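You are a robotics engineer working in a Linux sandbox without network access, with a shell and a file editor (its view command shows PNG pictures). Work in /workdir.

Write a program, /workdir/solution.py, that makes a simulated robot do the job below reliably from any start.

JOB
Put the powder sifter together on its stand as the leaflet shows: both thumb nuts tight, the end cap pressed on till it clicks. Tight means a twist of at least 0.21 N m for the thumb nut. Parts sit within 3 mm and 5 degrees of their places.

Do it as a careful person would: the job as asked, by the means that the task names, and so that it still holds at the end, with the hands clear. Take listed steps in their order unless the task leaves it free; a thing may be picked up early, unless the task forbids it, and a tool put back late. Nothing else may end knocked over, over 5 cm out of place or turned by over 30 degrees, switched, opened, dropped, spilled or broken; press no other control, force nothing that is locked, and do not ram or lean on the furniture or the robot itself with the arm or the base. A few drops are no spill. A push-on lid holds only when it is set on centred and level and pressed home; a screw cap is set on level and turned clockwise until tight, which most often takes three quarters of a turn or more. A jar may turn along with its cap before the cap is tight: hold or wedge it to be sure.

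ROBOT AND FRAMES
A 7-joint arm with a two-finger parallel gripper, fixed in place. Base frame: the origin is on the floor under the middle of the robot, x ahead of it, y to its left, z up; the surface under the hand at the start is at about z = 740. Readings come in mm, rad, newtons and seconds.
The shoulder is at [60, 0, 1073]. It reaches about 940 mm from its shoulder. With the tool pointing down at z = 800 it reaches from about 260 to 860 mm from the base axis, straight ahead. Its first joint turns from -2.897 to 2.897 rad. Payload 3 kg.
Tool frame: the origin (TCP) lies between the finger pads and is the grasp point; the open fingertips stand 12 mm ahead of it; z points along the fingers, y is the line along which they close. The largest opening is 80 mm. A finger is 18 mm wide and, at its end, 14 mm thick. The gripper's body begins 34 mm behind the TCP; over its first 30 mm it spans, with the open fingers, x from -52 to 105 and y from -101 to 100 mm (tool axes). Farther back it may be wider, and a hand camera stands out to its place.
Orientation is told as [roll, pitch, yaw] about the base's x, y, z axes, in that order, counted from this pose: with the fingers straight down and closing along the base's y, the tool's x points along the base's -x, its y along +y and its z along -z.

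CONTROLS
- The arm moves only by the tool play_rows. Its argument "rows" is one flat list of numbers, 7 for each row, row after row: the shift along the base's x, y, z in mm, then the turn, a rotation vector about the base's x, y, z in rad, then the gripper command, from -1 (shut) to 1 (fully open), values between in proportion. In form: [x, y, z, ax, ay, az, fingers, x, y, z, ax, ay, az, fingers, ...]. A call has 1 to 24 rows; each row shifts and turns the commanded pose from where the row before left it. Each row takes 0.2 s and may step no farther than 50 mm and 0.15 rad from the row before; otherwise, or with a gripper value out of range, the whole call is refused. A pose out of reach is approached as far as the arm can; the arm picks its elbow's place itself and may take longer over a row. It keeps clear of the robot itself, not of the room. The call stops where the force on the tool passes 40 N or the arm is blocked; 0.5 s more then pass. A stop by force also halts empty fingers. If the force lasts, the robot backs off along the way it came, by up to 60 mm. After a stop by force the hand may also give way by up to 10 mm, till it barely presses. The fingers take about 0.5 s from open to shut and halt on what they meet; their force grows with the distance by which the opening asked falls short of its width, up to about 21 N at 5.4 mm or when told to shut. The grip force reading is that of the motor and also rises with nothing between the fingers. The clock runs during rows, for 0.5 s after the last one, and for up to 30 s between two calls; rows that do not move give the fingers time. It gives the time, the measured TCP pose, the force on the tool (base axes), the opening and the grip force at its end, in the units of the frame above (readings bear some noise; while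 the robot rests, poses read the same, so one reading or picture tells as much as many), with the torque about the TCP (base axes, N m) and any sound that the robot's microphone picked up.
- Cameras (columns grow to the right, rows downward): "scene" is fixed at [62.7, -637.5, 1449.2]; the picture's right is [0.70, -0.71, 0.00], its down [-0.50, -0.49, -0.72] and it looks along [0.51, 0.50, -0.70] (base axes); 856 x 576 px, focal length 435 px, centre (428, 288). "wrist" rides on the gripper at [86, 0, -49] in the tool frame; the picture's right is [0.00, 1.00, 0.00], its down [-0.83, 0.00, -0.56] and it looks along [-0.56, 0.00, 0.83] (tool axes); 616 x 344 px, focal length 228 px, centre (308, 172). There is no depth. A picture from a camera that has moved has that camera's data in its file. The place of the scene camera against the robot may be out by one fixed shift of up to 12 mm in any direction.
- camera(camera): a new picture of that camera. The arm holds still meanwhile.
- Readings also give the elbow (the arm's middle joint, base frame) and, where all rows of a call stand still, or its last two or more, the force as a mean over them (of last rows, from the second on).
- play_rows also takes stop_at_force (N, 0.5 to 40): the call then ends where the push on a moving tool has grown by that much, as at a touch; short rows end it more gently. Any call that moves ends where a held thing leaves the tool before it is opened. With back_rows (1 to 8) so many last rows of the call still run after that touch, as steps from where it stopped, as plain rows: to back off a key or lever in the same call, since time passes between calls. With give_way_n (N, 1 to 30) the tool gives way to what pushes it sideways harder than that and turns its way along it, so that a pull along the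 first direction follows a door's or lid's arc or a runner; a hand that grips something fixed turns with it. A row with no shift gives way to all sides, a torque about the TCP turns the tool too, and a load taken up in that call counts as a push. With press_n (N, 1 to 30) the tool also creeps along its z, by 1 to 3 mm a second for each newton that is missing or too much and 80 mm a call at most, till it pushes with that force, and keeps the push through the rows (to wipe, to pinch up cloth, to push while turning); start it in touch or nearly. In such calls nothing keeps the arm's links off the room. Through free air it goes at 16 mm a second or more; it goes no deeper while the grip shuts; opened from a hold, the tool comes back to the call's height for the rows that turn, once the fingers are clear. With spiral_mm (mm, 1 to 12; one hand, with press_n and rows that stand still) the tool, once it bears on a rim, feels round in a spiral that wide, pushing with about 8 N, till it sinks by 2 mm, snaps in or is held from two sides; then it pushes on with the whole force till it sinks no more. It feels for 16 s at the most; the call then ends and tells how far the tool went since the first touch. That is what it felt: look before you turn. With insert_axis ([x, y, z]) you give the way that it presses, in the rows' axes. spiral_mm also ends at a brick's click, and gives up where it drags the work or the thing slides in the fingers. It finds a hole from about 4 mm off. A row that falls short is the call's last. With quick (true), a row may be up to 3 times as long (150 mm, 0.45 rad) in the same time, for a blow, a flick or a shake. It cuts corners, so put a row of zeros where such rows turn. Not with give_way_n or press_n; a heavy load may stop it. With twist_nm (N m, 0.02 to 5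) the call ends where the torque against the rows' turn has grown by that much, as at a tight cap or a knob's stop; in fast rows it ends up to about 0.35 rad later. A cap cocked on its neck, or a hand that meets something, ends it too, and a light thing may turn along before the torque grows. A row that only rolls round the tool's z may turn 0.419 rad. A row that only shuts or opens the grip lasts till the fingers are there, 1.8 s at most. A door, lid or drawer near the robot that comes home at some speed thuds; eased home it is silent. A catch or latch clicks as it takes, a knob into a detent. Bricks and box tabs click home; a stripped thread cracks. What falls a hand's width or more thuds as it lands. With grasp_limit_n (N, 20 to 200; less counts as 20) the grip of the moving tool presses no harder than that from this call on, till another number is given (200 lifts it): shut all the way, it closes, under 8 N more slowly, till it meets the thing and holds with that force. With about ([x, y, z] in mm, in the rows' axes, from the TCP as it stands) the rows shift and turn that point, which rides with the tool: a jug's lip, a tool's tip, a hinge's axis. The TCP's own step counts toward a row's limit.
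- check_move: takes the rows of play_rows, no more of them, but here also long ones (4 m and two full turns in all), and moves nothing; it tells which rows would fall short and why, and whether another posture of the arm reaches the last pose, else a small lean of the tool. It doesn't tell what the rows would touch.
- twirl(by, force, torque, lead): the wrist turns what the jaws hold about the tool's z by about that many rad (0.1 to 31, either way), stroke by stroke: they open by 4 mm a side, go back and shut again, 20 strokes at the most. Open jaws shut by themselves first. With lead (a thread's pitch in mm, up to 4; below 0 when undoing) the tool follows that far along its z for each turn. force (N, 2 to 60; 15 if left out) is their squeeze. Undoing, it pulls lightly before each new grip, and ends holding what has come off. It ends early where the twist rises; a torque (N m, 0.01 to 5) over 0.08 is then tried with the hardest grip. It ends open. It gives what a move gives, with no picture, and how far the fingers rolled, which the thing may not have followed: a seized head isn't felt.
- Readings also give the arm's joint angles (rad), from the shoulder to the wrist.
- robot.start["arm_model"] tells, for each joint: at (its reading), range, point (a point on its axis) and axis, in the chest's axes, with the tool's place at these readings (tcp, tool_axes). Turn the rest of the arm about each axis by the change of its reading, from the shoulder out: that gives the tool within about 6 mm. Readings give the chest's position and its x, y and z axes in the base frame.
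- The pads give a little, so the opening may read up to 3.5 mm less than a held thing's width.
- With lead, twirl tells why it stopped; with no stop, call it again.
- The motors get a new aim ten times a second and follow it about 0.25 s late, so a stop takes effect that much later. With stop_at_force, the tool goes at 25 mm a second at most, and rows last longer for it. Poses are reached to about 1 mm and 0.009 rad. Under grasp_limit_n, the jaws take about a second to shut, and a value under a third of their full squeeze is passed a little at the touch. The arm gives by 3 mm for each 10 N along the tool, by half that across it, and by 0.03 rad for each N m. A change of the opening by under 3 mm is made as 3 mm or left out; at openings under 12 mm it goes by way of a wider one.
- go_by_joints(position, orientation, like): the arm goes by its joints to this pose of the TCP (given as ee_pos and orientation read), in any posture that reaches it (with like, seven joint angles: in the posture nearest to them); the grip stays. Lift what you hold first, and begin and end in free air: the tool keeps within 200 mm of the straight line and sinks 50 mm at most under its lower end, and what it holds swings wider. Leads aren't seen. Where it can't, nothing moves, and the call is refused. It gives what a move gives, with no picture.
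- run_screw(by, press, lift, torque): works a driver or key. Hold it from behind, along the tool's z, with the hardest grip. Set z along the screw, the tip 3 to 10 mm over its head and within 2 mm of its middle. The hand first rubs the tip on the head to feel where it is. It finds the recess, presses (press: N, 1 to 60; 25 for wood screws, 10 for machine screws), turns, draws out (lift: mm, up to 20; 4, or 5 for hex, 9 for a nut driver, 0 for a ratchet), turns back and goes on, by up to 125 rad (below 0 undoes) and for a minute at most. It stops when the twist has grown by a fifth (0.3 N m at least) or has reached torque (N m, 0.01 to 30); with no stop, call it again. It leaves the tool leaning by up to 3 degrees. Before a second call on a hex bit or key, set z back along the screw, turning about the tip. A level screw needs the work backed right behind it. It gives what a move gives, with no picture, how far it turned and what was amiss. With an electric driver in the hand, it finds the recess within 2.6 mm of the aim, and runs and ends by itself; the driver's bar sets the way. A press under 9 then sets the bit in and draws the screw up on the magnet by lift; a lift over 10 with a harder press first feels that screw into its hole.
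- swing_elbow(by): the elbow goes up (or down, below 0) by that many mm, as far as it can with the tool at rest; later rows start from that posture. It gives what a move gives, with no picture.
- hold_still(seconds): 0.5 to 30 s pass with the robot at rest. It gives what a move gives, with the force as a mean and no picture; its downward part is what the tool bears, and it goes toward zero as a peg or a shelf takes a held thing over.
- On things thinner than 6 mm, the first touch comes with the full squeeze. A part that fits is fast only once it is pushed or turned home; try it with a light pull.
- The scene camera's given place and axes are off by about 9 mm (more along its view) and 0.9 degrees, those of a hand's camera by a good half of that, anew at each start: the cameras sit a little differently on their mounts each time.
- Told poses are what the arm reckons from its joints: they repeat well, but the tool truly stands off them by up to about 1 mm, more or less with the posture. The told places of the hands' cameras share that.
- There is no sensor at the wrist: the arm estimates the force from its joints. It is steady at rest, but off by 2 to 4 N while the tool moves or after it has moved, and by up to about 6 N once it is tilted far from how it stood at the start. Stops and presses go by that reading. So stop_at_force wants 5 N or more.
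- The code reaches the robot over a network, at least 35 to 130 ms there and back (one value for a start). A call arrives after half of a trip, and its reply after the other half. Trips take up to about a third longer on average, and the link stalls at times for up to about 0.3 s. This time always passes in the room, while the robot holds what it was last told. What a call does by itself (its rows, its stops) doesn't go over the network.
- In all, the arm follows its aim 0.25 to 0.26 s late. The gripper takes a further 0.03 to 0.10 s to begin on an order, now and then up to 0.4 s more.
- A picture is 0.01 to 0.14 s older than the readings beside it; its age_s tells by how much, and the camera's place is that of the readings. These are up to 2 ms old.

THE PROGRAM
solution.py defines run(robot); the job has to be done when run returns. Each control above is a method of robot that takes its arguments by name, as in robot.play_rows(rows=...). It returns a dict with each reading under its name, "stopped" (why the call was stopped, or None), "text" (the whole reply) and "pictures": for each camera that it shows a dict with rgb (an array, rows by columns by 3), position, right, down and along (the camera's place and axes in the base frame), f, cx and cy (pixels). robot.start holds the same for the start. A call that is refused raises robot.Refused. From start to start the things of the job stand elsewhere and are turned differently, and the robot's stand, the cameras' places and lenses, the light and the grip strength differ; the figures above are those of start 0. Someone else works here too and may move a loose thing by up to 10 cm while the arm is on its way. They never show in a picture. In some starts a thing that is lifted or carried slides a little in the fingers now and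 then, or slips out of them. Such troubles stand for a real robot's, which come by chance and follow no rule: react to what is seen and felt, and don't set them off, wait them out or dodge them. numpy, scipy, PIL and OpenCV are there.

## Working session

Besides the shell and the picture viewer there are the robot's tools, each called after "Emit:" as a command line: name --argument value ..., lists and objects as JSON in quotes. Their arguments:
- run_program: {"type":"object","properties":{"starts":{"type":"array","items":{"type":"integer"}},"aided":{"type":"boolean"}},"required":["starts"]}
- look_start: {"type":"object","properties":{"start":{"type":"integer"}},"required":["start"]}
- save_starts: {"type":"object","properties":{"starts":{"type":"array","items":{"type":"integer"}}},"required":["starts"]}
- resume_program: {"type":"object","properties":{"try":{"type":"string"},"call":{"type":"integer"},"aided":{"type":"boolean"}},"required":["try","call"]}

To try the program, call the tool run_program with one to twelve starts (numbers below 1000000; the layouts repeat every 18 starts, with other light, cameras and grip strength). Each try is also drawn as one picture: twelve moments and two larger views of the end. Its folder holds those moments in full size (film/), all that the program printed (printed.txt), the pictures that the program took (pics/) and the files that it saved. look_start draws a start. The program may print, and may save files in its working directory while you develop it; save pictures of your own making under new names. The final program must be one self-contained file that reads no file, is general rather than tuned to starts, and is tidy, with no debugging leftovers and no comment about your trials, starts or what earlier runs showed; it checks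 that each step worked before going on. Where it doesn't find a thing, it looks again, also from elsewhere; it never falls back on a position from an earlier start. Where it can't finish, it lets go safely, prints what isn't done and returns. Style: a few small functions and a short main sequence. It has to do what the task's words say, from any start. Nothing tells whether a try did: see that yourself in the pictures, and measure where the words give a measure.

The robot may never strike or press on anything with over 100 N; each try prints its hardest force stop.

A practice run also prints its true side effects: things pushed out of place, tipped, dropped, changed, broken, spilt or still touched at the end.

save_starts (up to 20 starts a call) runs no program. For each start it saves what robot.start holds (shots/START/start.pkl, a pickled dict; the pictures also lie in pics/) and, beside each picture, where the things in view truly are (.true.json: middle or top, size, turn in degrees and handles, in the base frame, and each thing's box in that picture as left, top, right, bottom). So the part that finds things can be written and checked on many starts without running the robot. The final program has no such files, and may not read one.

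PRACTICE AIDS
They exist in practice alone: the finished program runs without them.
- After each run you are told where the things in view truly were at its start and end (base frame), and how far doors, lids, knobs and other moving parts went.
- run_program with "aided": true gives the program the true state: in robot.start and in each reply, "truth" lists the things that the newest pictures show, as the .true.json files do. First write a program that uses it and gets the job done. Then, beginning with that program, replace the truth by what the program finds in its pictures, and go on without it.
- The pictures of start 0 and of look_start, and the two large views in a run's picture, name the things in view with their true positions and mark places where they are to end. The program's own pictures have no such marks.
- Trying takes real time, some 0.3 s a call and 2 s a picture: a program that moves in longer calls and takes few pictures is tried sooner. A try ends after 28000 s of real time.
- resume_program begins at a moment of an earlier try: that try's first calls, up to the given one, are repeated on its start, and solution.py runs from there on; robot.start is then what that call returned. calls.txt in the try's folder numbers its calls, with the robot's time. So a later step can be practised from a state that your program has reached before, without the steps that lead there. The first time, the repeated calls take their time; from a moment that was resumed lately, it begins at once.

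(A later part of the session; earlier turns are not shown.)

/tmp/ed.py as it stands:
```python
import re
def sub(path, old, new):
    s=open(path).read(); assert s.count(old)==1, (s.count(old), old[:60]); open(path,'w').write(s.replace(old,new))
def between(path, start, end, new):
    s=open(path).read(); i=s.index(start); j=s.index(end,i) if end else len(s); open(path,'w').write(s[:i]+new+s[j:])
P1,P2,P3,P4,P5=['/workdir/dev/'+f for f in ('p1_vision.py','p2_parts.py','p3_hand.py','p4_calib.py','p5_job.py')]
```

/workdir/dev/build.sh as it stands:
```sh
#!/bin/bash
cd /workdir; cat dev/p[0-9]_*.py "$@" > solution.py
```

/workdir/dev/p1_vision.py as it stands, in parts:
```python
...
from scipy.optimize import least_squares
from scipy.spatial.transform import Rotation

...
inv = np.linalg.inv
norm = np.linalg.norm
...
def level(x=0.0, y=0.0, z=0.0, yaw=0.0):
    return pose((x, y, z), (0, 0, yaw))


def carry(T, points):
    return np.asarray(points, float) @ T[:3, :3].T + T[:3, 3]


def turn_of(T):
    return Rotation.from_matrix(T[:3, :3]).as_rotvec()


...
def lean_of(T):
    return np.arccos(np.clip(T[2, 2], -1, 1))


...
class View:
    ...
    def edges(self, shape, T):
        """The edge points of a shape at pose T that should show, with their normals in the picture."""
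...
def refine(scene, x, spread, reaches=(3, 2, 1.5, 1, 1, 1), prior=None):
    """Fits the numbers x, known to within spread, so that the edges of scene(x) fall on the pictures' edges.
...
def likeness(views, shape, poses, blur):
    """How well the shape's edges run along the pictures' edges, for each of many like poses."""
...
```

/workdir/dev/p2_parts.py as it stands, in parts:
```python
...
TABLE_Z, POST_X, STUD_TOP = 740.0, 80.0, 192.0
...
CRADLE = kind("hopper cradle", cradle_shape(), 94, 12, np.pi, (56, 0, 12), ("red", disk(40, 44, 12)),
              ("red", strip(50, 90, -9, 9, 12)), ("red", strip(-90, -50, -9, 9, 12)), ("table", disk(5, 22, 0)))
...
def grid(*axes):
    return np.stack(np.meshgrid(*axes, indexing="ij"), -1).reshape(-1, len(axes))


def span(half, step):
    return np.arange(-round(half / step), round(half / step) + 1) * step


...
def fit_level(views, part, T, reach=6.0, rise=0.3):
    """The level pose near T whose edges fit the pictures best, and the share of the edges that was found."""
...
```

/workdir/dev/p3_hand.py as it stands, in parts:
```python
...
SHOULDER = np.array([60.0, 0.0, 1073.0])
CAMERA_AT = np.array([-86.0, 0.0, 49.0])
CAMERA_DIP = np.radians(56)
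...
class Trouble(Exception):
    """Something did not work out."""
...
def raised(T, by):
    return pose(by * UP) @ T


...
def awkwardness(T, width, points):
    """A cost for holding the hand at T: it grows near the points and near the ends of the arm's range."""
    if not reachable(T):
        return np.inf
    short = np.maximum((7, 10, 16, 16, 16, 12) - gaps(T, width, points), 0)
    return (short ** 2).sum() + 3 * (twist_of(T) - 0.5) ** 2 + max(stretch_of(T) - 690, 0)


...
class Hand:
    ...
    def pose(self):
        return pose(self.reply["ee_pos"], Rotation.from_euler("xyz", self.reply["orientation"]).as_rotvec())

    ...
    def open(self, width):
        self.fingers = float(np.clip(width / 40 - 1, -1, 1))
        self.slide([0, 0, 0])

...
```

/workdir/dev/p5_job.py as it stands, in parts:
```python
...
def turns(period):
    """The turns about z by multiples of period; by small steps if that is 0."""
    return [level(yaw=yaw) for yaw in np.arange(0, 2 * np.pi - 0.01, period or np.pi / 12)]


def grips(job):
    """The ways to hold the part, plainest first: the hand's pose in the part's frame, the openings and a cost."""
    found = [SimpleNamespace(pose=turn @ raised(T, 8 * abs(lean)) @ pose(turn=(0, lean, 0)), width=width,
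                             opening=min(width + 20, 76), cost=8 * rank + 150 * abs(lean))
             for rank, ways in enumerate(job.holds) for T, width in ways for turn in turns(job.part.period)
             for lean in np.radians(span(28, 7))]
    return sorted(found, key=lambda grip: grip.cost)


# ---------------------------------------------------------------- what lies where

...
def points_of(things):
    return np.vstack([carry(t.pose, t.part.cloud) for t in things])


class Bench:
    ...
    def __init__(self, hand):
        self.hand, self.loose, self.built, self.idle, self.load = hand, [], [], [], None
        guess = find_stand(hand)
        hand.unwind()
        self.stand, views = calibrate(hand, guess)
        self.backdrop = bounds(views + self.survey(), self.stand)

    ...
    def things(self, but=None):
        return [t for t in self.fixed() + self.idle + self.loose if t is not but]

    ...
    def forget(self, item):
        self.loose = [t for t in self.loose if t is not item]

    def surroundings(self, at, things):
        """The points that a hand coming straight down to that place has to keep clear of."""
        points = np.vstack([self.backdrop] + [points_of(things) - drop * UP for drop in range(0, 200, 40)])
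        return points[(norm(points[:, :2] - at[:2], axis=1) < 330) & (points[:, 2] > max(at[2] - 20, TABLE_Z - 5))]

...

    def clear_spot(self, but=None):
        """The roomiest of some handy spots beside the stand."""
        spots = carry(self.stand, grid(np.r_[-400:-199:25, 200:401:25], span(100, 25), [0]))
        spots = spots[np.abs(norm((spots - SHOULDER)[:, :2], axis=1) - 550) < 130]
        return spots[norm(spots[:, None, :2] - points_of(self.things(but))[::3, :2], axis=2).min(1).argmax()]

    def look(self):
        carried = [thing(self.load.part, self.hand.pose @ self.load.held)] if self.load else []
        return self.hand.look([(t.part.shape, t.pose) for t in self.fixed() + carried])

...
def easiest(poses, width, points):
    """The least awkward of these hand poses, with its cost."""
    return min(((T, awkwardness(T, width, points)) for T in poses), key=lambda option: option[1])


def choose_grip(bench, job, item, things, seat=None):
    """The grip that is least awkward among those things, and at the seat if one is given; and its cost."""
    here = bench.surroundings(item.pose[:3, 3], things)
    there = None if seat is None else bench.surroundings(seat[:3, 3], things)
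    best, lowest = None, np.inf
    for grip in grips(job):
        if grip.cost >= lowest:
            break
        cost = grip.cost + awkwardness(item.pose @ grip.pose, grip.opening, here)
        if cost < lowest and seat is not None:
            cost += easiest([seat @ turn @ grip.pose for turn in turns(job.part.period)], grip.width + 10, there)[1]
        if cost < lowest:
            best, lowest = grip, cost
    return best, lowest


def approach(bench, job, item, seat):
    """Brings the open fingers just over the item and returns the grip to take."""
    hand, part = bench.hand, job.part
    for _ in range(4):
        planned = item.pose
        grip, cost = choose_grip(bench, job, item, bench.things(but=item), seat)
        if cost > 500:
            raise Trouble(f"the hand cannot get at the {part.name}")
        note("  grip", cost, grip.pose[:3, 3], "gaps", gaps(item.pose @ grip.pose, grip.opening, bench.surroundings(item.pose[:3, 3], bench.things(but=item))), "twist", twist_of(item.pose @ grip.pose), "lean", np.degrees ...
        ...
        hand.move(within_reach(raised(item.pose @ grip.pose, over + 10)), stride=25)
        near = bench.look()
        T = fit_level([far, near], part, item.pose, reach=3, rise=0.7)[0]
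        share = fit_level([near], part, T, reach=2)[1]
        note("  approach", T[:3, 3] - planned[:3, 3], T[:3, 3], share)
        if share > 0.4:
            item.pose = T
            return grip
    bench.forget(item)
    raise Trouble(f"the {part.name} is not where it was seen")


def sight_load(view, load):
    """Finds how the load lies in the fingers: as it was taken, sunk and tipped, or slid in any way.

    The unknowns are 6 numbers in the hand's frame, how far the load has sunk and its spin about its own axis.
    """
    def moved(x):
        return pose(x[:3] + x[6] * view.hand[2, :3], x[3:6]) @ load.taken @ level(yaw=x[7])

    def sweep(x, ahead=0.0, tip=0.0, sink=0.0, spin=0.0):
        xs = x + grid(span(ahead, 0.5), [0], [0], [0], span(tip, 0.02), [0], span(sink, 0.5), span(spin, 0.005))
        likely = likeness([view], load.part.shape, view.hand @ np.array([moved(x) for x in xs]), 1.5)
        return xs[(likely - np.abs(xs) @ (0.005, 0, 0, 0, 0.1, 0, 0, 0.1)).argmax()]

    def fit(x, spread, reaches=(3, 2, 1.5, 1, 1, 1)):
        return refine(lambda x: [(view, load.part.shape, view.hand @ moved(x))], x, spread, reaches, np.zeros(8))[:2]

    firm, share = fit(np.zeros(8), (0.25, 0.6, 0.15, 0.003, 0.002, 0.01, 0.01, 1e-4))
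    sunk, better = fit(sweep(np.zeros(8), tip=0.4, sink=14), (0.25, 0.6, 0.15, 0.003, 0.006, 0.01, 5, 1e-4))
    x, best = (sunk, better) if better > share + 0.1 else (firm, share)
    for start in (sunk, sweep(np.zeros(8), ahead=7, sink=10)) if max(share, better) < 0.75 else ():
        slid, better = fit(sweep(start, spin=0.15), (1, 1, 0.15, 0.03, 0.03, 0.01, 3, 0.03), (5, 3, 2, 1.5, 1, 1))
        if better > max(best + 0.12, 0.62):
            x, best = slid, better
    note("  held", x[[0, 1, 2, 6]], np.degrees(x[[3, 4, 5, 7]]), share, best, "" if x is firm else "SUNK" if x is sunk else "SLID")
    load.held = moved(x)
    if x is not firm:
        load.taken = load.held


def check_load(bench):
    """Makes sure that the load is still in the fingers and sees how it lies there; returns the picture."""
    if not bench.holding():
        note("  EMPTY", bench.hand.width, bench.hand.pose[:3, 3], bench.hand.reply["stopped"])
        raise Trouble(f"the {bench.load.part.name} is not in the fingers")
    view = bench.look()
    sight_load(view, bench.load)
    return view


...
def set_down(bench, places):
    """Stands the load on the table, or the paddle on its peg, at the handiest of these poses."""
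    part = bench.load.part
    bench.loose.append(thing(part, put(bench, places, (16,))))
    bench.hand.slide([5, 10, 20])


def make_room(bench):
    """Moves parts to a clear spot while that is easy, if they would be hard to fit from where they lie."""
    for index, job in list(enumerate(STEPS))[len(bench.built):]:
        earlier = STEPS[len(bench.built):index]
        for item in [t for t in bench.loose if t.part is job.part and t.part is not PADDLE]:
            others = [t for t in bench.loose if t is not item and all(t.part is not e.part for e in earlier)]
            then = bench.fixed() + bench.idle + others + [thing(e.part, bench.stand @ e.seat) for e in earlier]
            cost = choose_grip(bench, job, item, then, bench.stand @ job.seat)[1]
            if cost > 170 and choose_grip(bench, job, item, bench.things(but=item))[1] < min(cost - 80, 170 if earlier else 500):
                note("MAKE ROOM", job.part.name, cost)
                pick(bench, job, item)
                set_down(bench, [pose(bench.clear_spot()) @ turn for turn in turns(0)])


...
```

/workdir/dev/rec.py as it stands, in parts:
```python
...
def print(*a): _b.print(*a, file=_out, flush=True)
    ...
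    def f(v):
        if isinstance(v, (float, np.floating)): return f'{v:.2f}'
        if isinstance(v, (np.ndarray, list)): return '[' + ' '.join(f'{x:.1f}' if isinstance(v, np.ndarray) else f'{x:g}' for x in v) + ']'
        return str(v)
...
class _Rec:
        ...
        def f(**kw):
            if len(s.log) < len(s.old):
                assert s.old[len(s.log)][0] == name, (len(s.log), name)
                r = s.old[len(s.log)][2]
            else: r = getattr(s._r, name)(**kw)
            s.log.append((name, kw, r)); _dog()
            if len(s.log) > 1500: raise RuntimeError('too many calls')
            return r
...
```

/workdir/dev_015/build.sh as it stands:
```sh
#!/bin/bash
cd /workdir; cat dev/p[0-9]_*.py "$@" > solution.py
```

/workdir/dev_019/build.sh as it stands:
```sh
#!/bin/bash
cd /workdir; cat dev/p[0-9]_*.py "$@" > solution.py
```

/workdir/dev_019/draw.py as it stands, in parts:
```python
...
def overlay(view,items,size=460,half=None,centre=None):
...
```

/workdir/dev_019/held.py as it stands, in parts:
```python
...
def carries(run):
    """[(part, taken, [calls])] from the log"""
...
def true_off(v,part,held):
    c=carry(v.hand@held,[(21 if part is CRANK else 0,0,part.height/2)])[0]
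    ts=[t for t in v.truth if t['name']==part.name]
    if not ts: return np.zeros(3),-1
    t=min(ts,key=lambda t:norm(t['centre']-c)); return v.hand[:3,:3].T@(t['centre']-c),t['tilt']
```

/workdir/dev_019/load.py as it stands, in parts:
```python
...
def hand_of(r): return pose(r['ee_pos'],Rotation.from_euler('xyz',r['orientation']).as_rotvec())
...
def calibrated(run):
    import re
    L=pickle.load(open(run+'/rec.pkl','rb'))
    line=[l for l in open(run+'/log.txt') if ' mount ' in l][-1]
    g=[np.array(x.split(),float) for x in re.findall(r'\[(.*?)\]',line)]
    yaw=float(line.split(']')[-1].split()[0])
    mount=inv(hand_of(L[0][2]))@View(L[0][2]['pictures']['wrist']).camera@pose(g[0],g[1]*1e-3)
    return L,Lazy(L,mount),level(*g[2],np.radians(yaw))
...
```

```bash
cd /workdir; cat > /tmp/h100.py <<'EOF'
exec(open('/workdir/dev/held.py').read())
L,D,stand=calibrated('runs/022_start100')
part=CRADLE; at=np.array([248.3,759.7,740.7]); v=D[24]
T,s=max((fit_level([v],part,level(*at,y),reach=3) for y in np.arange(0,np.pi,.05)),key=lambda f:f[1]); print(s,T[:3,3]); T[:3,3]=at
taken=inv(hand_of(L[27][2]))@T
load=SimpleNamespace(part=part,taken=taken,held=taken); ims=[]
for c in [29,33,38,67]:
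    v=D[c]; sight_load(v,load); ims.append(overlay(v,[(part.shape,v.hand@load.held)],half=170,centre=(308,172)))
cv2.imwrite('/tmp/o.png',np.hstack(ims)[...,::-1])
EOF
python /tmp/h100.py
```

```text
0.915948275862069 [248.3398641  759.69052336 740.76473256]
  held [-1.5 -0.4 -0.0 -0.9] [0.0 -0.1 0.6 1.9] 0.37 0.95 SLID
  held [-0.0 0.2 -0.0 -0.0] [-0.1 0.0 -0.1 -0.0] 0.08 0.08 
  held [-0.1 -0.2 -0.0 0.0] [-0.0 0.0 0.0 -0.0] 0.05 0.05 
  held [1.0 -0.3 0.1 4.5] [0.2 0.8 0.5 0.0] 0.11 0.86 SUNK
```

View /tmp/o.png

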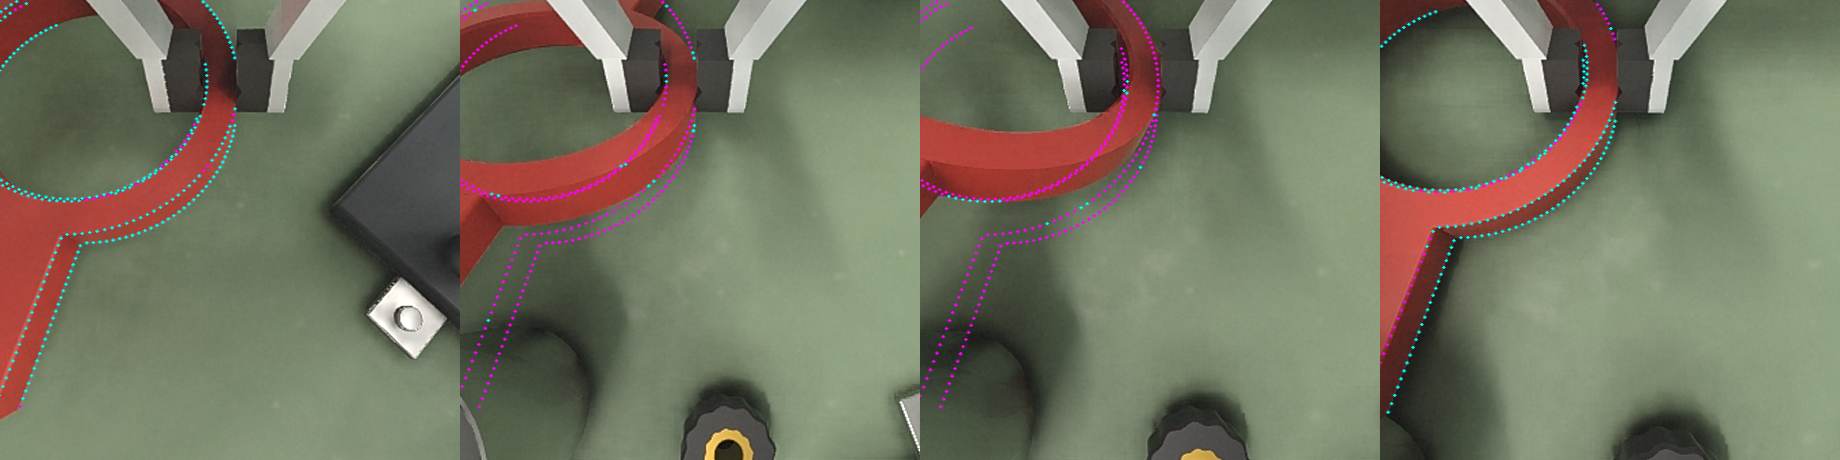

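```bash
cd /workdir; mkdir -p dev_022; cp dev/p[0-9]_*.py dev_022/; cat > /tmp/e1.py <<'EOF'
exec(open('/tmp/ed.py').read())
sub(P5,'''    for start in (sunk, sweep(np.zeros(8), ahead=7, sink=10)) if max(share, better) < 0.75 else ():
        slid, better = fit(sweep(start, spin=0.15), (1, 1, 0.15, 0.03, 0.03, 0.01, 3, 0.03), (5, 3, 2, 1.5, 1, 1))
        if better > max(best + 0.12, 0.62):
            x, best = slid, better
''','''    for tip, ahead, more in ((sunk[4], 0, 0), (0, 7, 0), (0.65, 0, 0.3), (-0.65, 0, 0.3)):
        if best < 0.75:
            start = sweep(sweep(tip * np.eye(8)[4], ahead, more, sink=12), spin=0.15)
            slid, better = fit(start, (1, 1, 0.15, 0.03, 0.03, 0.01, 3, 0.03), (5, 3, 2, 1.5, 1, 1))
            if better > max(best + 0.12, 0.62):
                x, best = slid, better
''')
EOF
cp dev/p5_job.py /tmp/p5_old.py; python /tmp/e1.py; python /tmp/h100.py
```

```text
0.915948275862069 [248.3398641  759.69052336 740.76473256]
  held [-1.5 -0.4 -0.0 -0.9] [-0.0 -0.1 0.6 1.9] 0.37 0.94 SLID
  held [-0.1 0.2 -0.0 -0.0] [-0.1 0.0 -0.0 -0.0] 0.08 0.08 
  held [-0.1 -0.2 -0.0 0.0] [-0.0 0.0 0.0 -0.0] 0.05 0.05 
  held [1.0 -0.3 0.1 4.5] [0.2 0.8 0.4 0.0] 0.11 0.85 SUNK
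```

View /tmp/o.png

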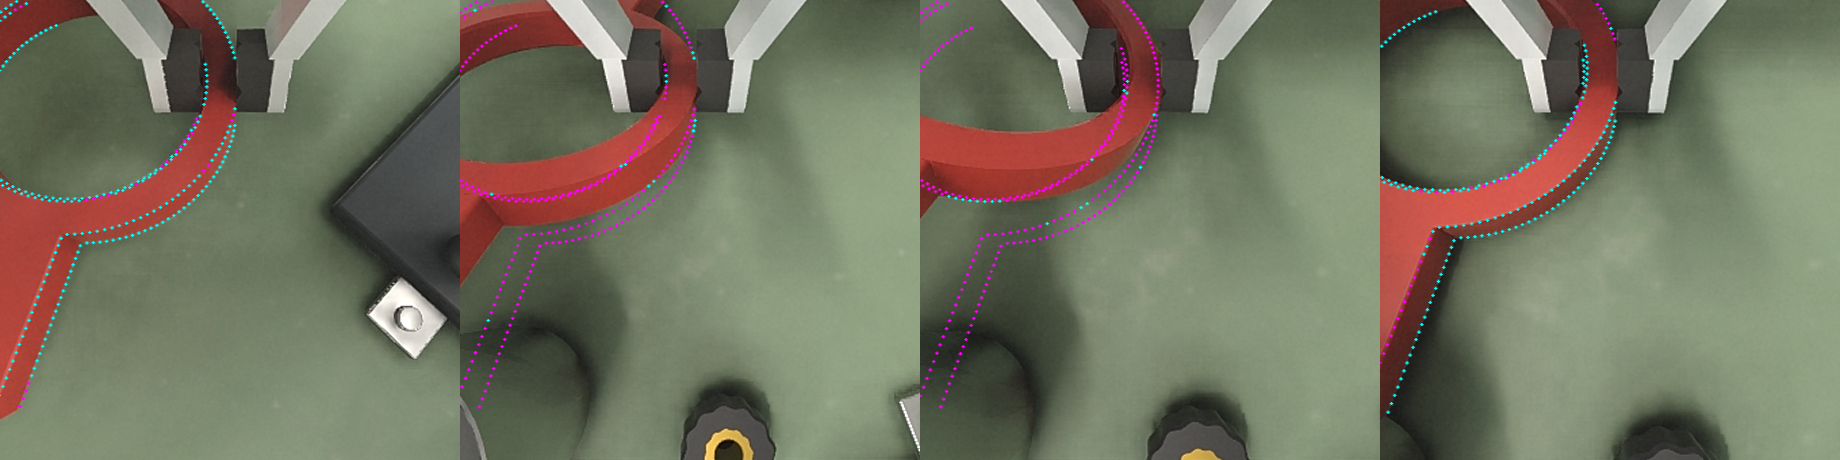

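```bash
cd /workdir; cat > /tmp/h100b.py <<'EOF'
exec(open('/workdir/dev/held.py').read())
L,D,stand=calibrated('runs/022_start100')
part=CRADLE; at=np.array([248.3,759.7,740.7]); v=D[24]
T,s=max((fit_level([v],part,level(*at,y),reach=3) for y in np.arange(0,np.pi,.05)),key=lambda f:f[1]); T[:3,3]=at
taken=inv(hand_of(L[27][2]))@T
load=SimpleNamespace(part=part,taken=taken,held=taken); ims=[]
sight_load(D[29],load)
for c in [33,38]:
    v=D[c]; res=[]
    for tip in np.arange(-1.2,1.21,.1):
        xs=grid(span(6,1.5),[0],span(10,1.5),span(.12,.06),tip+span(.05,.025),span(.1,.05))
        P=np.array([v.hand@pose(x[:3],x[3:])@load.taken for x in xs]); l=likeness([v],part.shape,P,2.0)
        x=xs[l.argmax()]
        x,sh,_=refine(lambda x:[(v,part.shape,v.hand@pose(x[:3],x[3:])@load.taken)],x,(2,2,2,.05,.05,.05),(5,3,2,1.5,1,1))
        res.append((sh,l.max(),x))
    res.sort(key=lambda r:-r[0])
    for r in res[:3]: print(c,round(r[0],2),round(r[1],2),r[2].round(2))
    x=res[0][2]; ims.append(overlay(v,[(part.shape,v.hand@pose(x[:3],x[3:])@load.taken)],half=170,centre=(308,172)))
cv2.imwrite('/tmp/o.png',np.hstack(ims)[...,::-1])
EOF
time python /tmp/h100b.py
```

```text
  held [-1.5 -0.4 -0.0 -0.9] [-0.0 -0.1 0.6 1.9] 0.37 0.94 SLID
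33 0.91 0.46 [ 2.55 -0.3   1.09  0.03  0.34 -0.01]
33 0.91 0.46 [ 2.55 -0.3   1.09  0.03  0.34 -0.01]
33 0.47 0.36 [ 0.81 -1.17  3.29  0.04  0.28 -0.04]
38 0.23 0.17 [  3.04  -1.06 -10.35   0.12   1.07   0.  ]
38 0.2 0.16 [-5.45 -0.3   6.71 -0.1  -0.98  0.  ]
38 0.19 0.12 [-4.59 -0.25 11.4   0.11  0.5   0.11]
real	0m54.855s
user	0m32.723s
sys	0m3.525s
```

View /tmp/o.png

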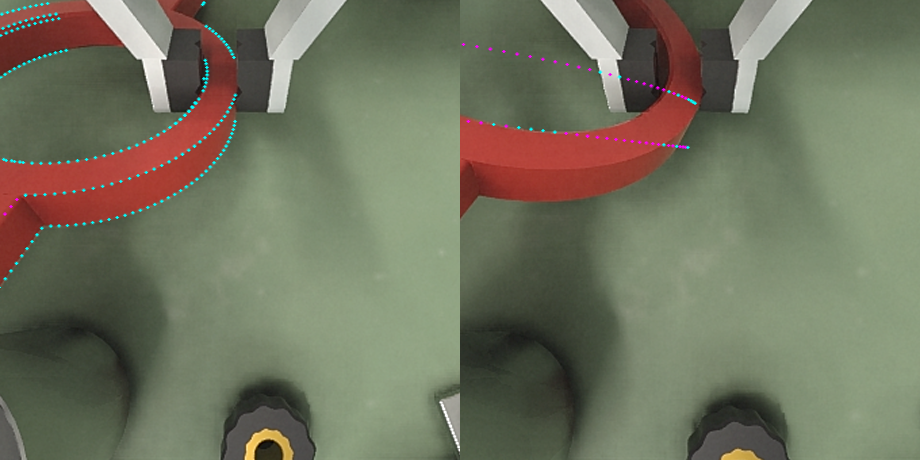

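```bash
cd /workdir; cp /tmp/p5_old.py dev/p5_job.py; cat > /tmp/e1.py <<'EOF'
exec(open('/tmp/ed.py').read())
sub(P5,'''        return pose(x[:3] + x[6] * view.hand[2, :3], x[3:6]) @ load.taken @ level(yaw=x[7])
''','''        return pose(x[:3] + x[6] * view.hand[2, :3] + PINCH, x[3:6]) @ pose(-PINCH) @ load.taken @ level(yaw=x[7])
''')
sub(P5,'tip=0.4, sink=14','tip=0.56, sink=14')
sub(P3,'''CAMERA_AT = ''','''PINCH = np.array([0.0, 0.0, -6.5])  # the point about which a flat part tips between the pads
CAMERA_AT = ''')

between(P5,'def grips(job):','# ---------------------------------------------------------------- what lies where','''def grips(job):
    """The ways to hold the part, plainest first: the hand's pose in the part's frame, the openings and a cost."""
    found = [SimpleNamespace(pose=raised(T, 8 * abs(lean)) @ pose(turn=(0, lean, 0)), width=width,
                             opening=min(width + 20, 76), cost=8 * rank + (250 if job.part is CRADLE else 150) * abs(lean))
             for rank, ways in enumerate(job.holds) for T, width in ways for lean in np.radians(span(28, 7))]
    return sorted(found, key=lambda grip: grip.cost)


''')
between(P5,'def choose_grip(','def approach(','''def choose_grip(bench, job, item, things, seat=None):
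    """The grip that is least awkward among those things, and at the seat if one is given; and its cost."""
    here = bench.surroundings(item.pose[:3, 3], things)
    there = None if seat is None else bench.surroundings(seat[:3, 3], things)
    best, lowest = None, np.inf
    for grip in grips(job):
        if grip.cost >= lowest:
            break
        ways = [turn @ grip.pose for turn in turns(job.part.period)]
        T, cost = min(((T, grip.cost + bench.penalty(T) + awkwardness(T, grip.opening, here)) for T in item.pose @ ways),
                      key=lambda option: option[1])
        if cost < lowest and seat is not None:
            cost += easiest(seat @ ways, grip.width + 10, there)[1]
        if cost < lowest:
            best, lowest, grip.pose = grip, cost, inv(item.pose) @ T
    return best, lowest


''')
sub(P5,'''        self.hand, self.loose, self.built, self.idle, self.load = hand, [], [], [], None
''','''        self.hand, self.loose, self.built, self.idle, self.barred, self.load = hand, [], [], [], [], None
''')
between(P5,'    def clear_spot(','    def look(self)','''    def room(self, points, but=None):
        """How far the points are from all things, seen from above."""
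        return cKDTree(points_of(self.things(but))[:, :2]).query(points[:, :2])[0]

    def clear_spot(self, but=None):
        """A roomy spot beside the stand, handy for the arm and well in from the table's edges."""
        places = grid(np.r_[-475:-199:25, 200:476:25], np.arange(-100, 151, 25), [0])
        spots = carry(self.stand, places)
        far = np.maximum(np.abs(norm((spots - SHOULDER)[:, :2], axis=1) - 550) - 110, 0)
        return spots[(np.minimum(self.room(spots, but), 135) - far - np.abs(places - (0, 50, 0)) @ (0.05, 0.1, 0)).argmax()]

    def penalty(self, T):
        """A cost for hand poses like those that have met something before."""
        return 200 * sum(norm((T - old)[:3, 3]) < 20 and norm(turn_of(inv(old) @ T)) < 0.4 for old in self.barred)

''')
sub(P1,'from scipy.spatial.transform','from scipy.spatial import cKDTree\nfrom scipy.spatial.transform')
sub(P5,'''        bench.forget(item)
        raise Trouble(f"the fingers met something over the {part.name}")
''','''        bench.forget(item)
        bench.barred.append(goal)
        raise Trouble(f"the hand met something over the {part.name}")
''')
sub(P5,'''                set_down(bench, [pose(bench.clear_spot()) @ turn for turn in turns(0)])
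''','''                places = pose(bench.clear_spot()) @ turns(0)
                room = np.array([bench.room(carry(T, job.part.cloud)).min() for T in places])
                set_down(bench, places[room >= min(room.max(), 35) - 5])
''')
EOF
python /tmp/e1.py; python /tmp/h100.py; (python dev/plan_test.py "range(9)" > /tmp/pa.txt 2>&1 &) ; python dev/plan_test.py "range(9,18)" > /tmp/pb.txt 2>&1; sleep 20; cat /tmp/pa.txt /tmp/pb.txt
```

```text
0.915948275862069 [248.3398641  759.69052336 740.76473256]
  held [-1.4 -0.4 -0.0 -0.9] [0.0 -0.1 0.6 1.9] 0.36 0.95 SLID
  held [-0.0 0.1 -0.0 -0.0] [-0.1 0.0 0.1 0.0] 0.07 0.07 
  held [-0.1 -0.2 -0.0 0.0] [-0.0 -0.0 0.0 -0.0] 0.05 0.05 
  held [0.9 -0.3 0.1 4.5] [0.2 0.8 0.5 0.0] 0.11 0.86 SUNK
0 15 nut c51 L14 [12 25 20 14 25 15]
1 10 cradle c160 L14 [10 23 42 25 64 3] | disc c63 L7 [26 40 43 25 34 30]
2 28 nut c64 L14 [12 25 47 13 50 14] | nut c57 L21 [12 24 43 18 46 22]
3 13 cup c53 L0 [27 46 35 40 16 9] | disc c65 L7 [26 40 37 31 53 16]
4 39 cradle c306 L14 [10 23 4 30 25 2] | cap c126 L21 [10 22 40 12 44 6]
5 24 MAKE ROOM end cap 307 | (now 56 L21) | to [475. 75.] c0 room 107 | cradle c67 L7 [10 24 12 25 41 21]
6 16 disc c63 L7 [26 40 50 37 47 13]
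7 23 nut c56 L21 [12 22 22 34 28 14]
9 17 disc c62 L7 [26 40 32 55 29 21]
10 20 MAKE ROOM hopper cradle 557 | (now 106 L14) | to [475. 75.] c0 room 39 | hopper c48 L14 [60 73 95 75 99 70] | crank c77 L21 [26 38 26 12 34 40] | cap c47 L7 [10 24 43 16 11 21]
11 15 disc c62 L7 [26 40 33 60 31 27]
12 18 cradle c51 L7 [10 24 42 38 74 27] | nut c49 L14 [12 25 20 27 16 11] | cap c57 L7 [ 4 14 25 13 12 40]
13 15 cup c58 L0 [27 46 39 19 20 8] | cap c99 L7 [10 24 34 7 19 79]
14 14 cup c61 L0 [27 46 38 19 19 9] | crank c48 L14 [26 39 45 32 41 12]
15 30 MAKE ROOM sifter crank 793 | (now 58 L14) | to [375. -25.] c0 room 123 | disc c64 L7 [26 38 15 60 41 28] | bar c252 L14 [10 23 3 25 34 99]
16 17 disc c62 L7 [26 40 50 60 46 17] | cap c84 L21 [10 18 17 12 53 34]
17 15 
```

```bash
cd /workdir; cat > /tmp/h100c.py <<'EOF'
exec(open('/workdir/dev/held.py').read())
L,D,stand=calibrated('runs/022_start100')
part=CRADLE; at=np.array([248.3,759.7,740.7]); v=D[24]
T,s=max((fit_level([v],part,level(*at,y),reach=3) for y in np.arange(0,np.pi,.05)),key=lambda f:f[1]); T[:3,3]=at
taken=inv(hand_of(L[27][2]))@T
load=SimpleNamespace(part=part,taken=taken,held=taken); ims=[]
sight_load(D[29],load)
view=D[33]
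def moved(x): return pose(x[:3] + x[6] * view.hand[2, :3] + PINCH, x[3:6]) @ pose(-PINCH) @ load.taken @ level(yaw=x[7])
xs=grid([0],[0],[0],[0],span(.56,.02),[0],span(14,.5),[0])
for blur in (1.5,2.5,4):
    l=likeness([view], part.shape, view.hand @ np.array([moved(x) for x in xs]), blur)
    o=np.argsort(-l)[:3]; print(blur,[(xs[i][[4,6]].round(2),l[i].round(2)) for i in o])
    m=abs(xs[:,4]-.34)<.03; i=np.argmax(l*m); print('  near',xs[i][[4,6]],l[i])
    for sp,re in (((0.25, 0.6, 0.15, 0.003, 0.006, 0.01, 5, 1e-4),(3, 2, 1.5, 1, 1, 1)),((1, 1, 0.15, 0.03, 0.03, 0.01, 3, 0.03),(5, 3, 2, 1.5, 1, 1))):
        print('  ',refine(lambda x: [(view, part.shape, view.hand @ moved(x))], xs[i], sp, re, np.zeros(8))[:2])
EOF
python /tmp/h100c.py; cat /tmp/pa.txt | tail -1
```

```text
  held [-1.4 -0.4 -0.0 -0.9] [0.0 -0.1 0.6 1.9] 0.36 0.95 SLID
1.5 [(array([0.34, 4.  ]), np.float64(0.4)), (array([0.34, 4.5 ]), np.float64(0.39)), (array([0.36, 3.5 ]), np.float64(0.38))]
  near [0.34 4.  ] 0.397331541520697
   (array([-2.46323156,  4.35701443, -0.33836254, -0.00015075,  0.14992342, -0.12975191,  3.13682523, -0.00002953]), np.float64(0.11557788944723618))
   (array([ 1.06789768, -0.0717144 ,  0.01343269,  0.02940605,  0.33784067, -0.00332708,  1.55592566, -0.00124341]), np.float64(0.8975741239892183))
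2.5 [(array([0.34, 4.  ]), np.float64(0.34)), (array([0.34, 4.5 ]), np.float64(0.33)), (array([0.36, 3.5 ]), np.float64(0.33))]
  near [0.34 4.  ] 0.3390401850679309
   (array([-2.46323156,  4.35701443, -0.33836254, -0.00015075,  0.14992342, -0.12975191,  3.13682523, -0.00002953]), np.float64(0.11557788944723618))
   (array([ 1.06789768, -0.0717144 ,  0.01343269,  0.02940605,  0.33784067, -0.00332708,  1.55592566, -0.00124341]), np.float64(0.8975741239892183))
4 [(array([0.34, 4.  ]), np.float64(0.27)), (array([0.34, 4.5 ]), np.float64(0.26)), (array([0.36, 3.  ]), np.float64(0.26))]
  near [0.34 4.  ] 0.26678883921017876
   (array([-2.46323156,  4.35701443, -0.33836254, -0.00015075,  0.14992342, -0.12975191,  3.13682523, -0.00002953]), np.float64(0.11557788944723618))
   (array([ 1.06789768, -0.0717144 ,  0.01343269,  0.02940605,  0.33784067, -0.00332708,  1.55592566, -0.00124341]), np.float64(0.8975741239892183))
8 16 
```

```bash
cd /workdir; cat > /tmp/e1.py <<'EOF'
exec(open('/tmp/ed.py').read())
sub(P5,"x, spread, reaches, np.zeros(8))[:2]","x, spread, reaches, x * np.eye(8)[4])[:2]")
sub(P5,'''        return cKDTree(points_of(self.things(but))[:, :2]).query(points[:, :2])[0]''','''        low = self.backdrop[self.backdrop[:, 2] < TABLE_Z + 15]
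        return cKDTree(np.vstack([low, points_of(self.things(but))])[:, :2]).query(points[:, :2])[0]''')
EOF
python /tmp/e1.py; python /tmp/h100.py; ls dev; ls /tmp/*.py | head -50
```

```text
0.915948275862069 [248.3398641  759.69052336 740.76473256]
  held [-1.5 -0.4 -0.0 -0.9] [-0.0 -0.1 0.6 1.9] 0.36 0.94 SLID
  held [1.0 -0.1 0.0 1.6] [1.7 19.4 -0.2 -0.1] 0.07 0.91 SLID
  held [0.1 -0.1 0.1 0.0] [0.1 -0.0 0.2 0.0] 0.09 0.09 
  held [0.6 -0.1 0.1 1.9] [-0.7 -18.5 0.8 0.0] 0.13 0.78 SUNK
ba.py
base.py
build.sh
calls.py
col.py
crop.py
dims.py
dims2.py
dims3.py
draw.py
drawlay.py
fallen.py
fk.py
geo.py
held.py
lay18.pkl
layouts.pkl
load.py
mklay.py
mont.py
p1_vision.py
p2_parts.py
p3_hand.py
p4_calib.py
p5_job.py
plan_test.py
q.py
rec.py
rsum.sh
stat.py
sum.sh
t_det.py
tip.sh
x_drop.py
x_quick.py
x_step.py
x_survey.py
x_tip.py
x_twirl.py
/tmp/a.py
/tmp/b.py
/tmp/d3.py
/tmp/d4.py
/tmp/d5.py
/tmp/e1.py
/tmp/e2.py
/tmp/e3.py
/tmp/ed.py
/tmp/ff.py
/tmp/fs.py
/tmp/h100.py
/tmp/h100b.py
/tmp/h100c.py
/tmp/lay.py
/tmp/ortho.py
/tmp/p5_old.py
/tmp/sl.py
/tmp/t1.py
/tmp/t2.py
/tmp/t3.py
/tmp/v.py
/tmp/x.py
/tmp/x_tip.py
```

```bash
cd /workdir; cat /tmp/sl.py; cat > /tmp/reg.py <<'EOF'
exec(open('/workdir/dev/held.py').read())
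src=open('/workdir/dev_022/p5_job.py').read(); i=src.index('def sight_load'); j=src.index('def check_load')
new=sight_load; exec(src[i:j]); old=sight_load; note=lambda *a:None
tot=[]
for run in sys.argv[1:]:
    try: L,D,stand,out=carries(run)
    except Exception as e: print(run,'skip',e); continue
    for part,taken,calls in out:
        loads=[SimpleNamespace(part=part,taken=taken,held=taken) for _ in 'ab']
        for c in calls[:4]:
            v=D[c]
            if v.width<2: continue
            for f,l in zip((old,new),loads): f(v,l)
            d=norm(carry(loads[0].held,part.cloud)-carry(loads[1].held,part.cloud),axis=1).max(); tot.append(d)
            if d>0.25: print(run,c,part.name,round(d,2),[(true_off(v,part,l.held)[0].round(1),true_off(v,part,l.held)[1],round(np.degrees(lean_of(v.hand@l.held)),1)) for l in loads],flush=True)
print(len(tot),np.percentile(tot,[50,90,99]))
EOF
(timeout 500 python /tmp/reg.py runs/015_start6[1-6] > /tmp/ra.txt 2>&1 &); timeout 500 python /tmp/reg.py runs/015_start6[7-9] runs/015_start7* runs/020* > /tmp/rb.txt 2>&1; cat /tmp/ra.txt /tmp/rb.txt | sed 's/np.float64//g;s/array//g'
```

```text
exec(open('/workdir/dev/load.py').read())
for run,name in [('014_start59','end cap'),('015_start70','bridge bar')]:
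    L=pickle.load(open('runs/'+run+'/rec.pkl','rb'))
    seen=None
    for i,(n,kw,r) in enumerate(L):
        for t in r.get('truth') or []:
            if t['name']==name:
                s=(tuple(t['centre']),t['yaw'],t['tilt'])
                if s!=seen: print(i,t)
                seen=s
runs/015_start61 209 sifter crank 1.22 [(([-0.1, -1. , -0.1]), 1, (0.1)), (([ 0.2, -0.9, -0.4]), 1, (1.2))]
runs/015_start61 212 sifter crank 1.23 [(([ 1.3, -0.5, -0.1]), 1, (0.1)), (([ 1.6, -0.4, -0.4]), 1, (1.2))]
runs/015_start61 224 end cap 1.15 [(([ 0.4, -0.2, -0.5]), 0, (0.1)), (([-0.1, -0.2,  0.2]), 0, (1.5))]
runs/015_start61 226 end cap 1.18 [(([ 0.6, -0.1, -0.5]), 0, (0.2)), (([-0.1, -0.1,  0.2]), 0, (1.4))]
runs/015_start61 229 end cap 1.17 [(([ 0.5, -0.9, -0.8]), 0, (0.0)), (([-0. , -0.8, -0.1]), 0, (1.4))]
runs/015_start62 315 sifter crank 0.85 [(([ 0.5,  0.1, -0.8]), 0, (0.3)), (([ 0.4,  0.1, -0.6]), 0, (1.2))]
runs/015_start62 321 sifter crank 0.79 [(([ 1.1,  0. , -0.3]), 0, (0.2)), (([ 1.1,  0. , -0.1]), 0, (0.8))]
runs/015_start62 337 end cap 1.82 [(([-0.1, -0.4, -0.6]), 1, (1.9)), (([-1.3, -0.4,  0.2]), 1, (3.8))]
runs/015_start62 342 end cap 1.88 [(([-0.4,  0.1, -0.9]), 1, (1.7)), (([-1.6, -0. , -0.1]), 1, (3.7))]
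runs/015_start63 163 thumb nut 0.26 [(([ 0.5,  0.7, -1.4]), 0, (0.1)), (([ 0.6,  0.7, -1.4]), 0, (0.6))]
runs/015_start64 44 hopper cradle 1.63 [(([-0.2, -0.1, -0.6]), 11, (10.6)), (([ 0.2,  0.2, -1.3]), 11, (10.4))]
runs/015_start64 51 hopper cradle 1.63 [(([ 0.3, -1.3, 12.2]), 22, (4.6)), (([ 0.8, -0.9, 11.5]), 22, (4.0))]
runs/015_start64 53 hopper cradle 30.5 [(([-0.9, -0.6,  4.9]), 20, (4.5)), (([-0.9, -0.5, -0.3]), 20, (19.6))]
runs/015_start64 74 catch cup 1.09 [(([ 0.1, -0.1, -0.5]), 0, (0.8)), (([ 0.7, -0.1, -0.4]), 0, (0.2))]
runs/015_start64 81 catch cup 0.76 [(([-0.7, -0.5, -0.8]), 0, (0.6)), (([-0.3, -0.5, -0.6]), 0, (0.2))]
runs/015_start64 242 sifter crank 1.07 [(([-0.1, -0.2,  0.1]), 0, (2.6)), (([ 0.2, -0.2, -0.2]), 0, (1.5))]
runs/015_start64 246 sifter crank 0.97 [(([-0.4, -1. , -0.7]), 0, (2.4)), (([-0., -1., -1.]), 0, (1.2))]
runs/015_start65 143 bridge bar 1.81 [(([-1. ,  0.4, -0.9]), 0, (1.2)), (([-1.1,  0.6, -0.7]), 0, (2.3))]
runs/015_start65 218 end cap 0.39 [(([ 0. , -0.4,  0. ]), 0, (0.2)), (([-0. , -0.3,  0.2]), 0, (1.3))]
runs/015_start66 37 catch cup 1.42 [(([-0.1,  0.4, -0.6]), 0, (0.2)), (([-0.5,  0.4, -1.1]), 0, (1.2))]
runs/015_start66 41 catch cup 1.48 [(([-0.1,  0. , -0.2]), 0, (0.2)), (([-0.6,  0. , -0.6]), 0, (1.1))]
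runs/015_start66 64 hopper cradle 2.04 [(([-0.3, -0.8,  0.3]), 0, (0.6)), (([-0.4, -0.8,  0.3]), 0, (0.6))]
runs/015_start66 76 sifter hopper 0.43 [(([-0.4, -0.1,  0.8]), 1, (0.6)), (([-0.4,  0.1,  1. ]), 1, (0.5))]
166 [0.00806983 0.90921569 1.9345986 ]
runs/015_start68 211 sifter crank 0.86 [(([ 0. ,  0.6, -0.5]), 0, (0.3)), (([-0.5,  0.7,  0.1]), 0, (0.2))]
runs/015_start68 214 sifter crank 0.86 [(([0.6, 0.1, 0.2]), 0, (0.4)), (([0.1, 0.1, 0.8]), 0, (0.5))]
runs/015_start68 217 sifter crank 0.85 [(([ 0.1,  0.3, -0.5]), 1, (0.5)), (([-0.4,  0.3,  0.1]), 1, (0.7))]
runs/015_start69 135 sifter paddle 0.51 [(([ 0.3, -0.7, -1.2]), 1, (0.8)), (([ 0.1, -0.7, -1.1]), 1, (1.2))]
runs/015_start69 240 end cap 0.26 [(([-1.4, -0.3, -0.3]), 0, (0.4)), (([-1.3, -0.4, -0.3]), 0, (1.2))]
runs/015_start70 67 hopper cradle 0.36 [(([ 1.1, -0.3, -0.8]), 1, (1.1)), (([ 1.1, -0.3, -0.9]), 1, (1.0))]
runs/015_start71 144 bridge bar 0.76 [(([ 0.4,  0.4, -0.3]), 0, (0.0)), (([ 0.1,  0.4, -0.4]), 0, (0.9))]
runs/015_start71 239 end cap 0.87 [(([ 0.2,  1.8, -0.4]), 0, (0.0)), (([-0.1,  1.6,  0. ]), 0, (2.1))]
runs/015_start71 241 end cap 0.84 [(([ 0.6,  0.6, -0.1]), 0, (0.4)), (([0.3, 0.6, 0.3]), 0, (1.8))]
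runs/015_start71 248 end cap 0.99 [(([ 0.8,  0.4, -0.4]), 0, (0.5)), (([0.8, 0.3, 0.2]), 0, (1.7))]
runs/020_start87 40 sifter crank 1.1 [(([ 0.3, -0.5, -0.6]), 0, (0.3)), (([ 0.4, -0.5, -0.9]), 0, (1.1))]
runs/020_start87 44 sifter crank 1.07 [(([ 0., -0., -0.]), 0, (0.3)), (([-0.1, -0. , -0.4]), 0, (1.4))]
runs/020_start87 78 hopper cradle 0.9 [(([ 0.2,  0.3, -0.2]), 0, (0.3)), (([ 0.2,  0.3, -0.3]), 0, (0.3))]
runs/020_start87 83 hopper cradle 1.6 [(([ 0.3,  0. , -0.1]), 1, (1.0)), (([ 0.4,  0.1, -0.2]), 1, (0.9))]
runs/020_start87 242 bridge bar 0.32 [(([ 0.2, -0.6, -0.3]), 0, (0.1)), (([-0.1, -0.6, -0.2]), 0, (0.1))]
runs/020_start87 414 sifter crank 0.69 [(([-0.8,  0.1, -0.6]), 0, (0.2)), (([-1. ,  0.2, -0.1]), 0, (0.0))]
runs/020_start87 416 sifter crank 0.75 [(([-0.7, -0.8,  0.5]), 0, (0.1)), (([-0.9, -0.8,  1. ]), 0, (0.1))]
runs/020_start87 419 sifter crank 1.84 [(([-0.2, -0.1, -0.2]), 1, (0.3)), (([-0.7,  0.2, -0. ]), 1, (2.7))]
runs/020_start87 438 end cap 0.29 [(([ 0.1, -0.1,  0.5]), 0, (0.5)), (([ 0.2, -0.1,  0.4]), 0, (1.3))]
runs/020_start89 483 end cap 1.32 [(([ 0.7, -0.3, -0.4]), 0, (0.1)), (([-0. , -0.4,  0.4]), 0, (1.3))]
runs/020_start89 485 end cap 1.34 [(([ 0.7,  0.4, -1. ]), 1, (0.6)), (([-0. ,  0.4, -0.2]), 1, (1.2))]
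runs/020_start89 490 end cap 1.39 [(([ 0.2, -0.1, -1.1]), 0, (0.3)), (([-0.2,  0.6, -0.3]), 0, (1.0))]
runs/020_start90 34 catch cup 0.76 [(([-0.1,  0.3,  0.1]), 0, (0.7)), (([-0.3,  0.4, -0.2]), 0, (1.2))]
runs/020_start90 37 catch cup 0.69 [(([-0.3,  0.4, -0.1]), 0, (0.5)), (([-0.5,  0.4, -0.3]), 0, (0.9))]
runs/020_start90 40 catch cup 0.58 [(([-0.1,  0. , -0.1]), 1, (0.2)), (([-0.2,  0. , -0.4]), 1, (0.3))]
runs/020_start90 136 sifter hopper 0.74 [(([-0. , -0.3, -0.3]), 0, (0.2)), (([-0.2, -0.3,  0.1]), 0, (0.1))]
runs/020_start90 139 sifter hopper 1.16 [(([-0.4,  0.3, -0.7]), 0, (0.1)), (([-0.5,  0.4, -0.1]), 0, (0.3))]
runs/020_start90 145 sifter hopper 0.61 [(([ 0.2, -0.5,  0.4]), 0, (0.4)), (([ 0.2, -0.4,  0.7]), 0, (0.3))]
242 [0.00594423 0.35998215 1.36865852]
```

```bash
cd /workdir; cat > /tmp/e1.py <<'EOF'
exec(open('/tmp/ed.py').read())
sub(P5,"""        return refine(lambda x: [(view, load.part.shape, view.hand @ moved(x))], x, spread, reaches, x * np.eye(8)[4])[:2]""","""        prior = x * np.eye(8)[4] * (abs(x[4]) > 0.1)
        return refine(lambda x: [(view, load.part.shape, view.hand @ moved(x))], x, spread, reaches, prior)[:2]""")
EOF
python /tmp/e1.py; (timeout 500 python /tmp/reg.py runs/015_start6[1-6] > /tmp/ra.txt 2>&1 &); timeout 500 python /tmp/reg.py runs/015_start6[7-9] runs/015_start7* runs/020* > /tmp/rb.txt 2>&1; cat /tmp/ra.txt /tmp/rb.txt | sed 's/np.float64//g;s/array//g'
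```

```text
runs/015_start64 44 hopper cradle 1.63 [(([-0.2, -0.1, -0.6]), 11, (10.6)), (([ 0.2,  0.2, -1.3]), 11, (10.4))]
runs/015_start64 51 hopper cradle 1.63 [(([ 0.3, -1.3, 12.2]), 22, (4.6)), (([ 0.8, -0.9, 11.5]), 22, (4.0))]
runs/015_start64 53 hopper cradle 30.5 [(([-0.9, -0.6,  4.9]), 20, (4.5)), (([-0.9, -0.5, -0.3]), 20, (19.6))]
runs/015_start64 74 catch cup 1.09 [(([ 0.1, -0.1, -0.5]), 0, (0.8)), (([ 0.7, -0.1, -0.4]), 0, (0.2))]
runs/015_start64 81 catch cup 0.76 [(([-0.7, -0.5, -0.8]), 0, (0.6)), (([-0.3, -0.5, -0.6]), 0, (0.2))]
runs/015_start64 242 sifter crank 0.39 [(([-0.1, -0.2,  0.1]), 0, (2.6)), (([-0.4, -0.1,  0.3]), 0, (2.7))]
runs/015_start64 246 sifter crank 0.36 [(([-0.4, -1. , -0.7]), 0, (2.4)), (([-0.6, -0.9, -0.5]), 0, (2.4))]
runs/015_start65 143 bridge bar 0.29 [(([-1. ,  0.4, -0.9]), 0, (1.2)), (([-1. ,  0.4, -0.9]), 0, (1.7))]
runs/015_start65 220 end cap 1.66 [(([ 0.4,  0.8, -1.4]), 0, (1.2)), (([-0.8,  0.8, -0.5]), 0, (0.4))]
runs/015_start65 224 end cap 1.78 [(([ 0.6,  0.1, -1.1]), 0, (0.9)), (([-0.6,  0.5, -0.1]), 0, (0.2))]
runs/015_start66 64 hopper cradle 2.0 [(([-0.3, -0.8,  0.3]), 0, (0.6)), (([-0.4, -0.8,  0.3]), 0, (0.6))]
166 [0.00731159 0.05399761 1.85424277]
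runs/015_start69 135 sifter paddle 0.64 [(([ 0.3, -0.7, -1.2]), 1, (0.8)), (([ 0.1, -0.7, -0.8]), 1, (0.5))]
runs/020_start87 40 sifter crank 0.39 [(([ 0.3, -0.5, -0.6]), 0, (0.3)), (([ 0.1, -0.5, -0.5]), 0, (0.3))]
runs/020_start87 44 sifter crank 0.75 [(([ 0., -0., -0.]), 0, (0.3)), (([-0.5, -0. ,  0.4]), 0, (0.2))]
runs/020_start87 78 hopper cradle 0.9 [(([ 0.2,  0.3, -0.2]), 0, (0.3)), (([ 0.2,  0.3, -0.3]), 0, (0.3))]
runs/020_start87 83 hopper cradle 1.6 [(([ 0.3,  0. , -0.1]), 1, (1.0)), (([ 0.4,  0.1, -0.2]), 1, (0.9))]
runs/020_start87 242 bridge bar 0.32 [(([ 0.2, -0.6, -0.3]), 0, (0.1)), (([-0.1, -0.6, -0.2]), 0, (0.1))]
runs/020_start90 136 sifter hopper 0.72 [(([-0. , -0.3, -0.3]), 0, (0.2)), (([-0.2, -0.3,  0. ]), 0, (0.2))]
runs/020_start90 139 sifter hopper 1.14 [(([-0.4,  0.3, -0.7]), 0, (0.1)), (([-0.5,  0.4, -0.1]), 0, (0.3))]
runs/020_start90 145 sifter hopper 0.58 [(([ 0.2, -0.5,  0.4]), 0, (0.4)), (([ 0.2, -0.4,  0.6]), 0, (0.3))]
242 [0.00566795 0.03313529 0.83771056]
```

```bash
cd /workdir; dev/build.sh dev/rec.py; python -m py_compile solution.py; python -m pyflakes solution.py 2>&1 | head; df -h /workdir | tail -1
```

```text
python3.13: No module named pyflakes
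/dev/vda        252G  5.8G   76G   8% /
```

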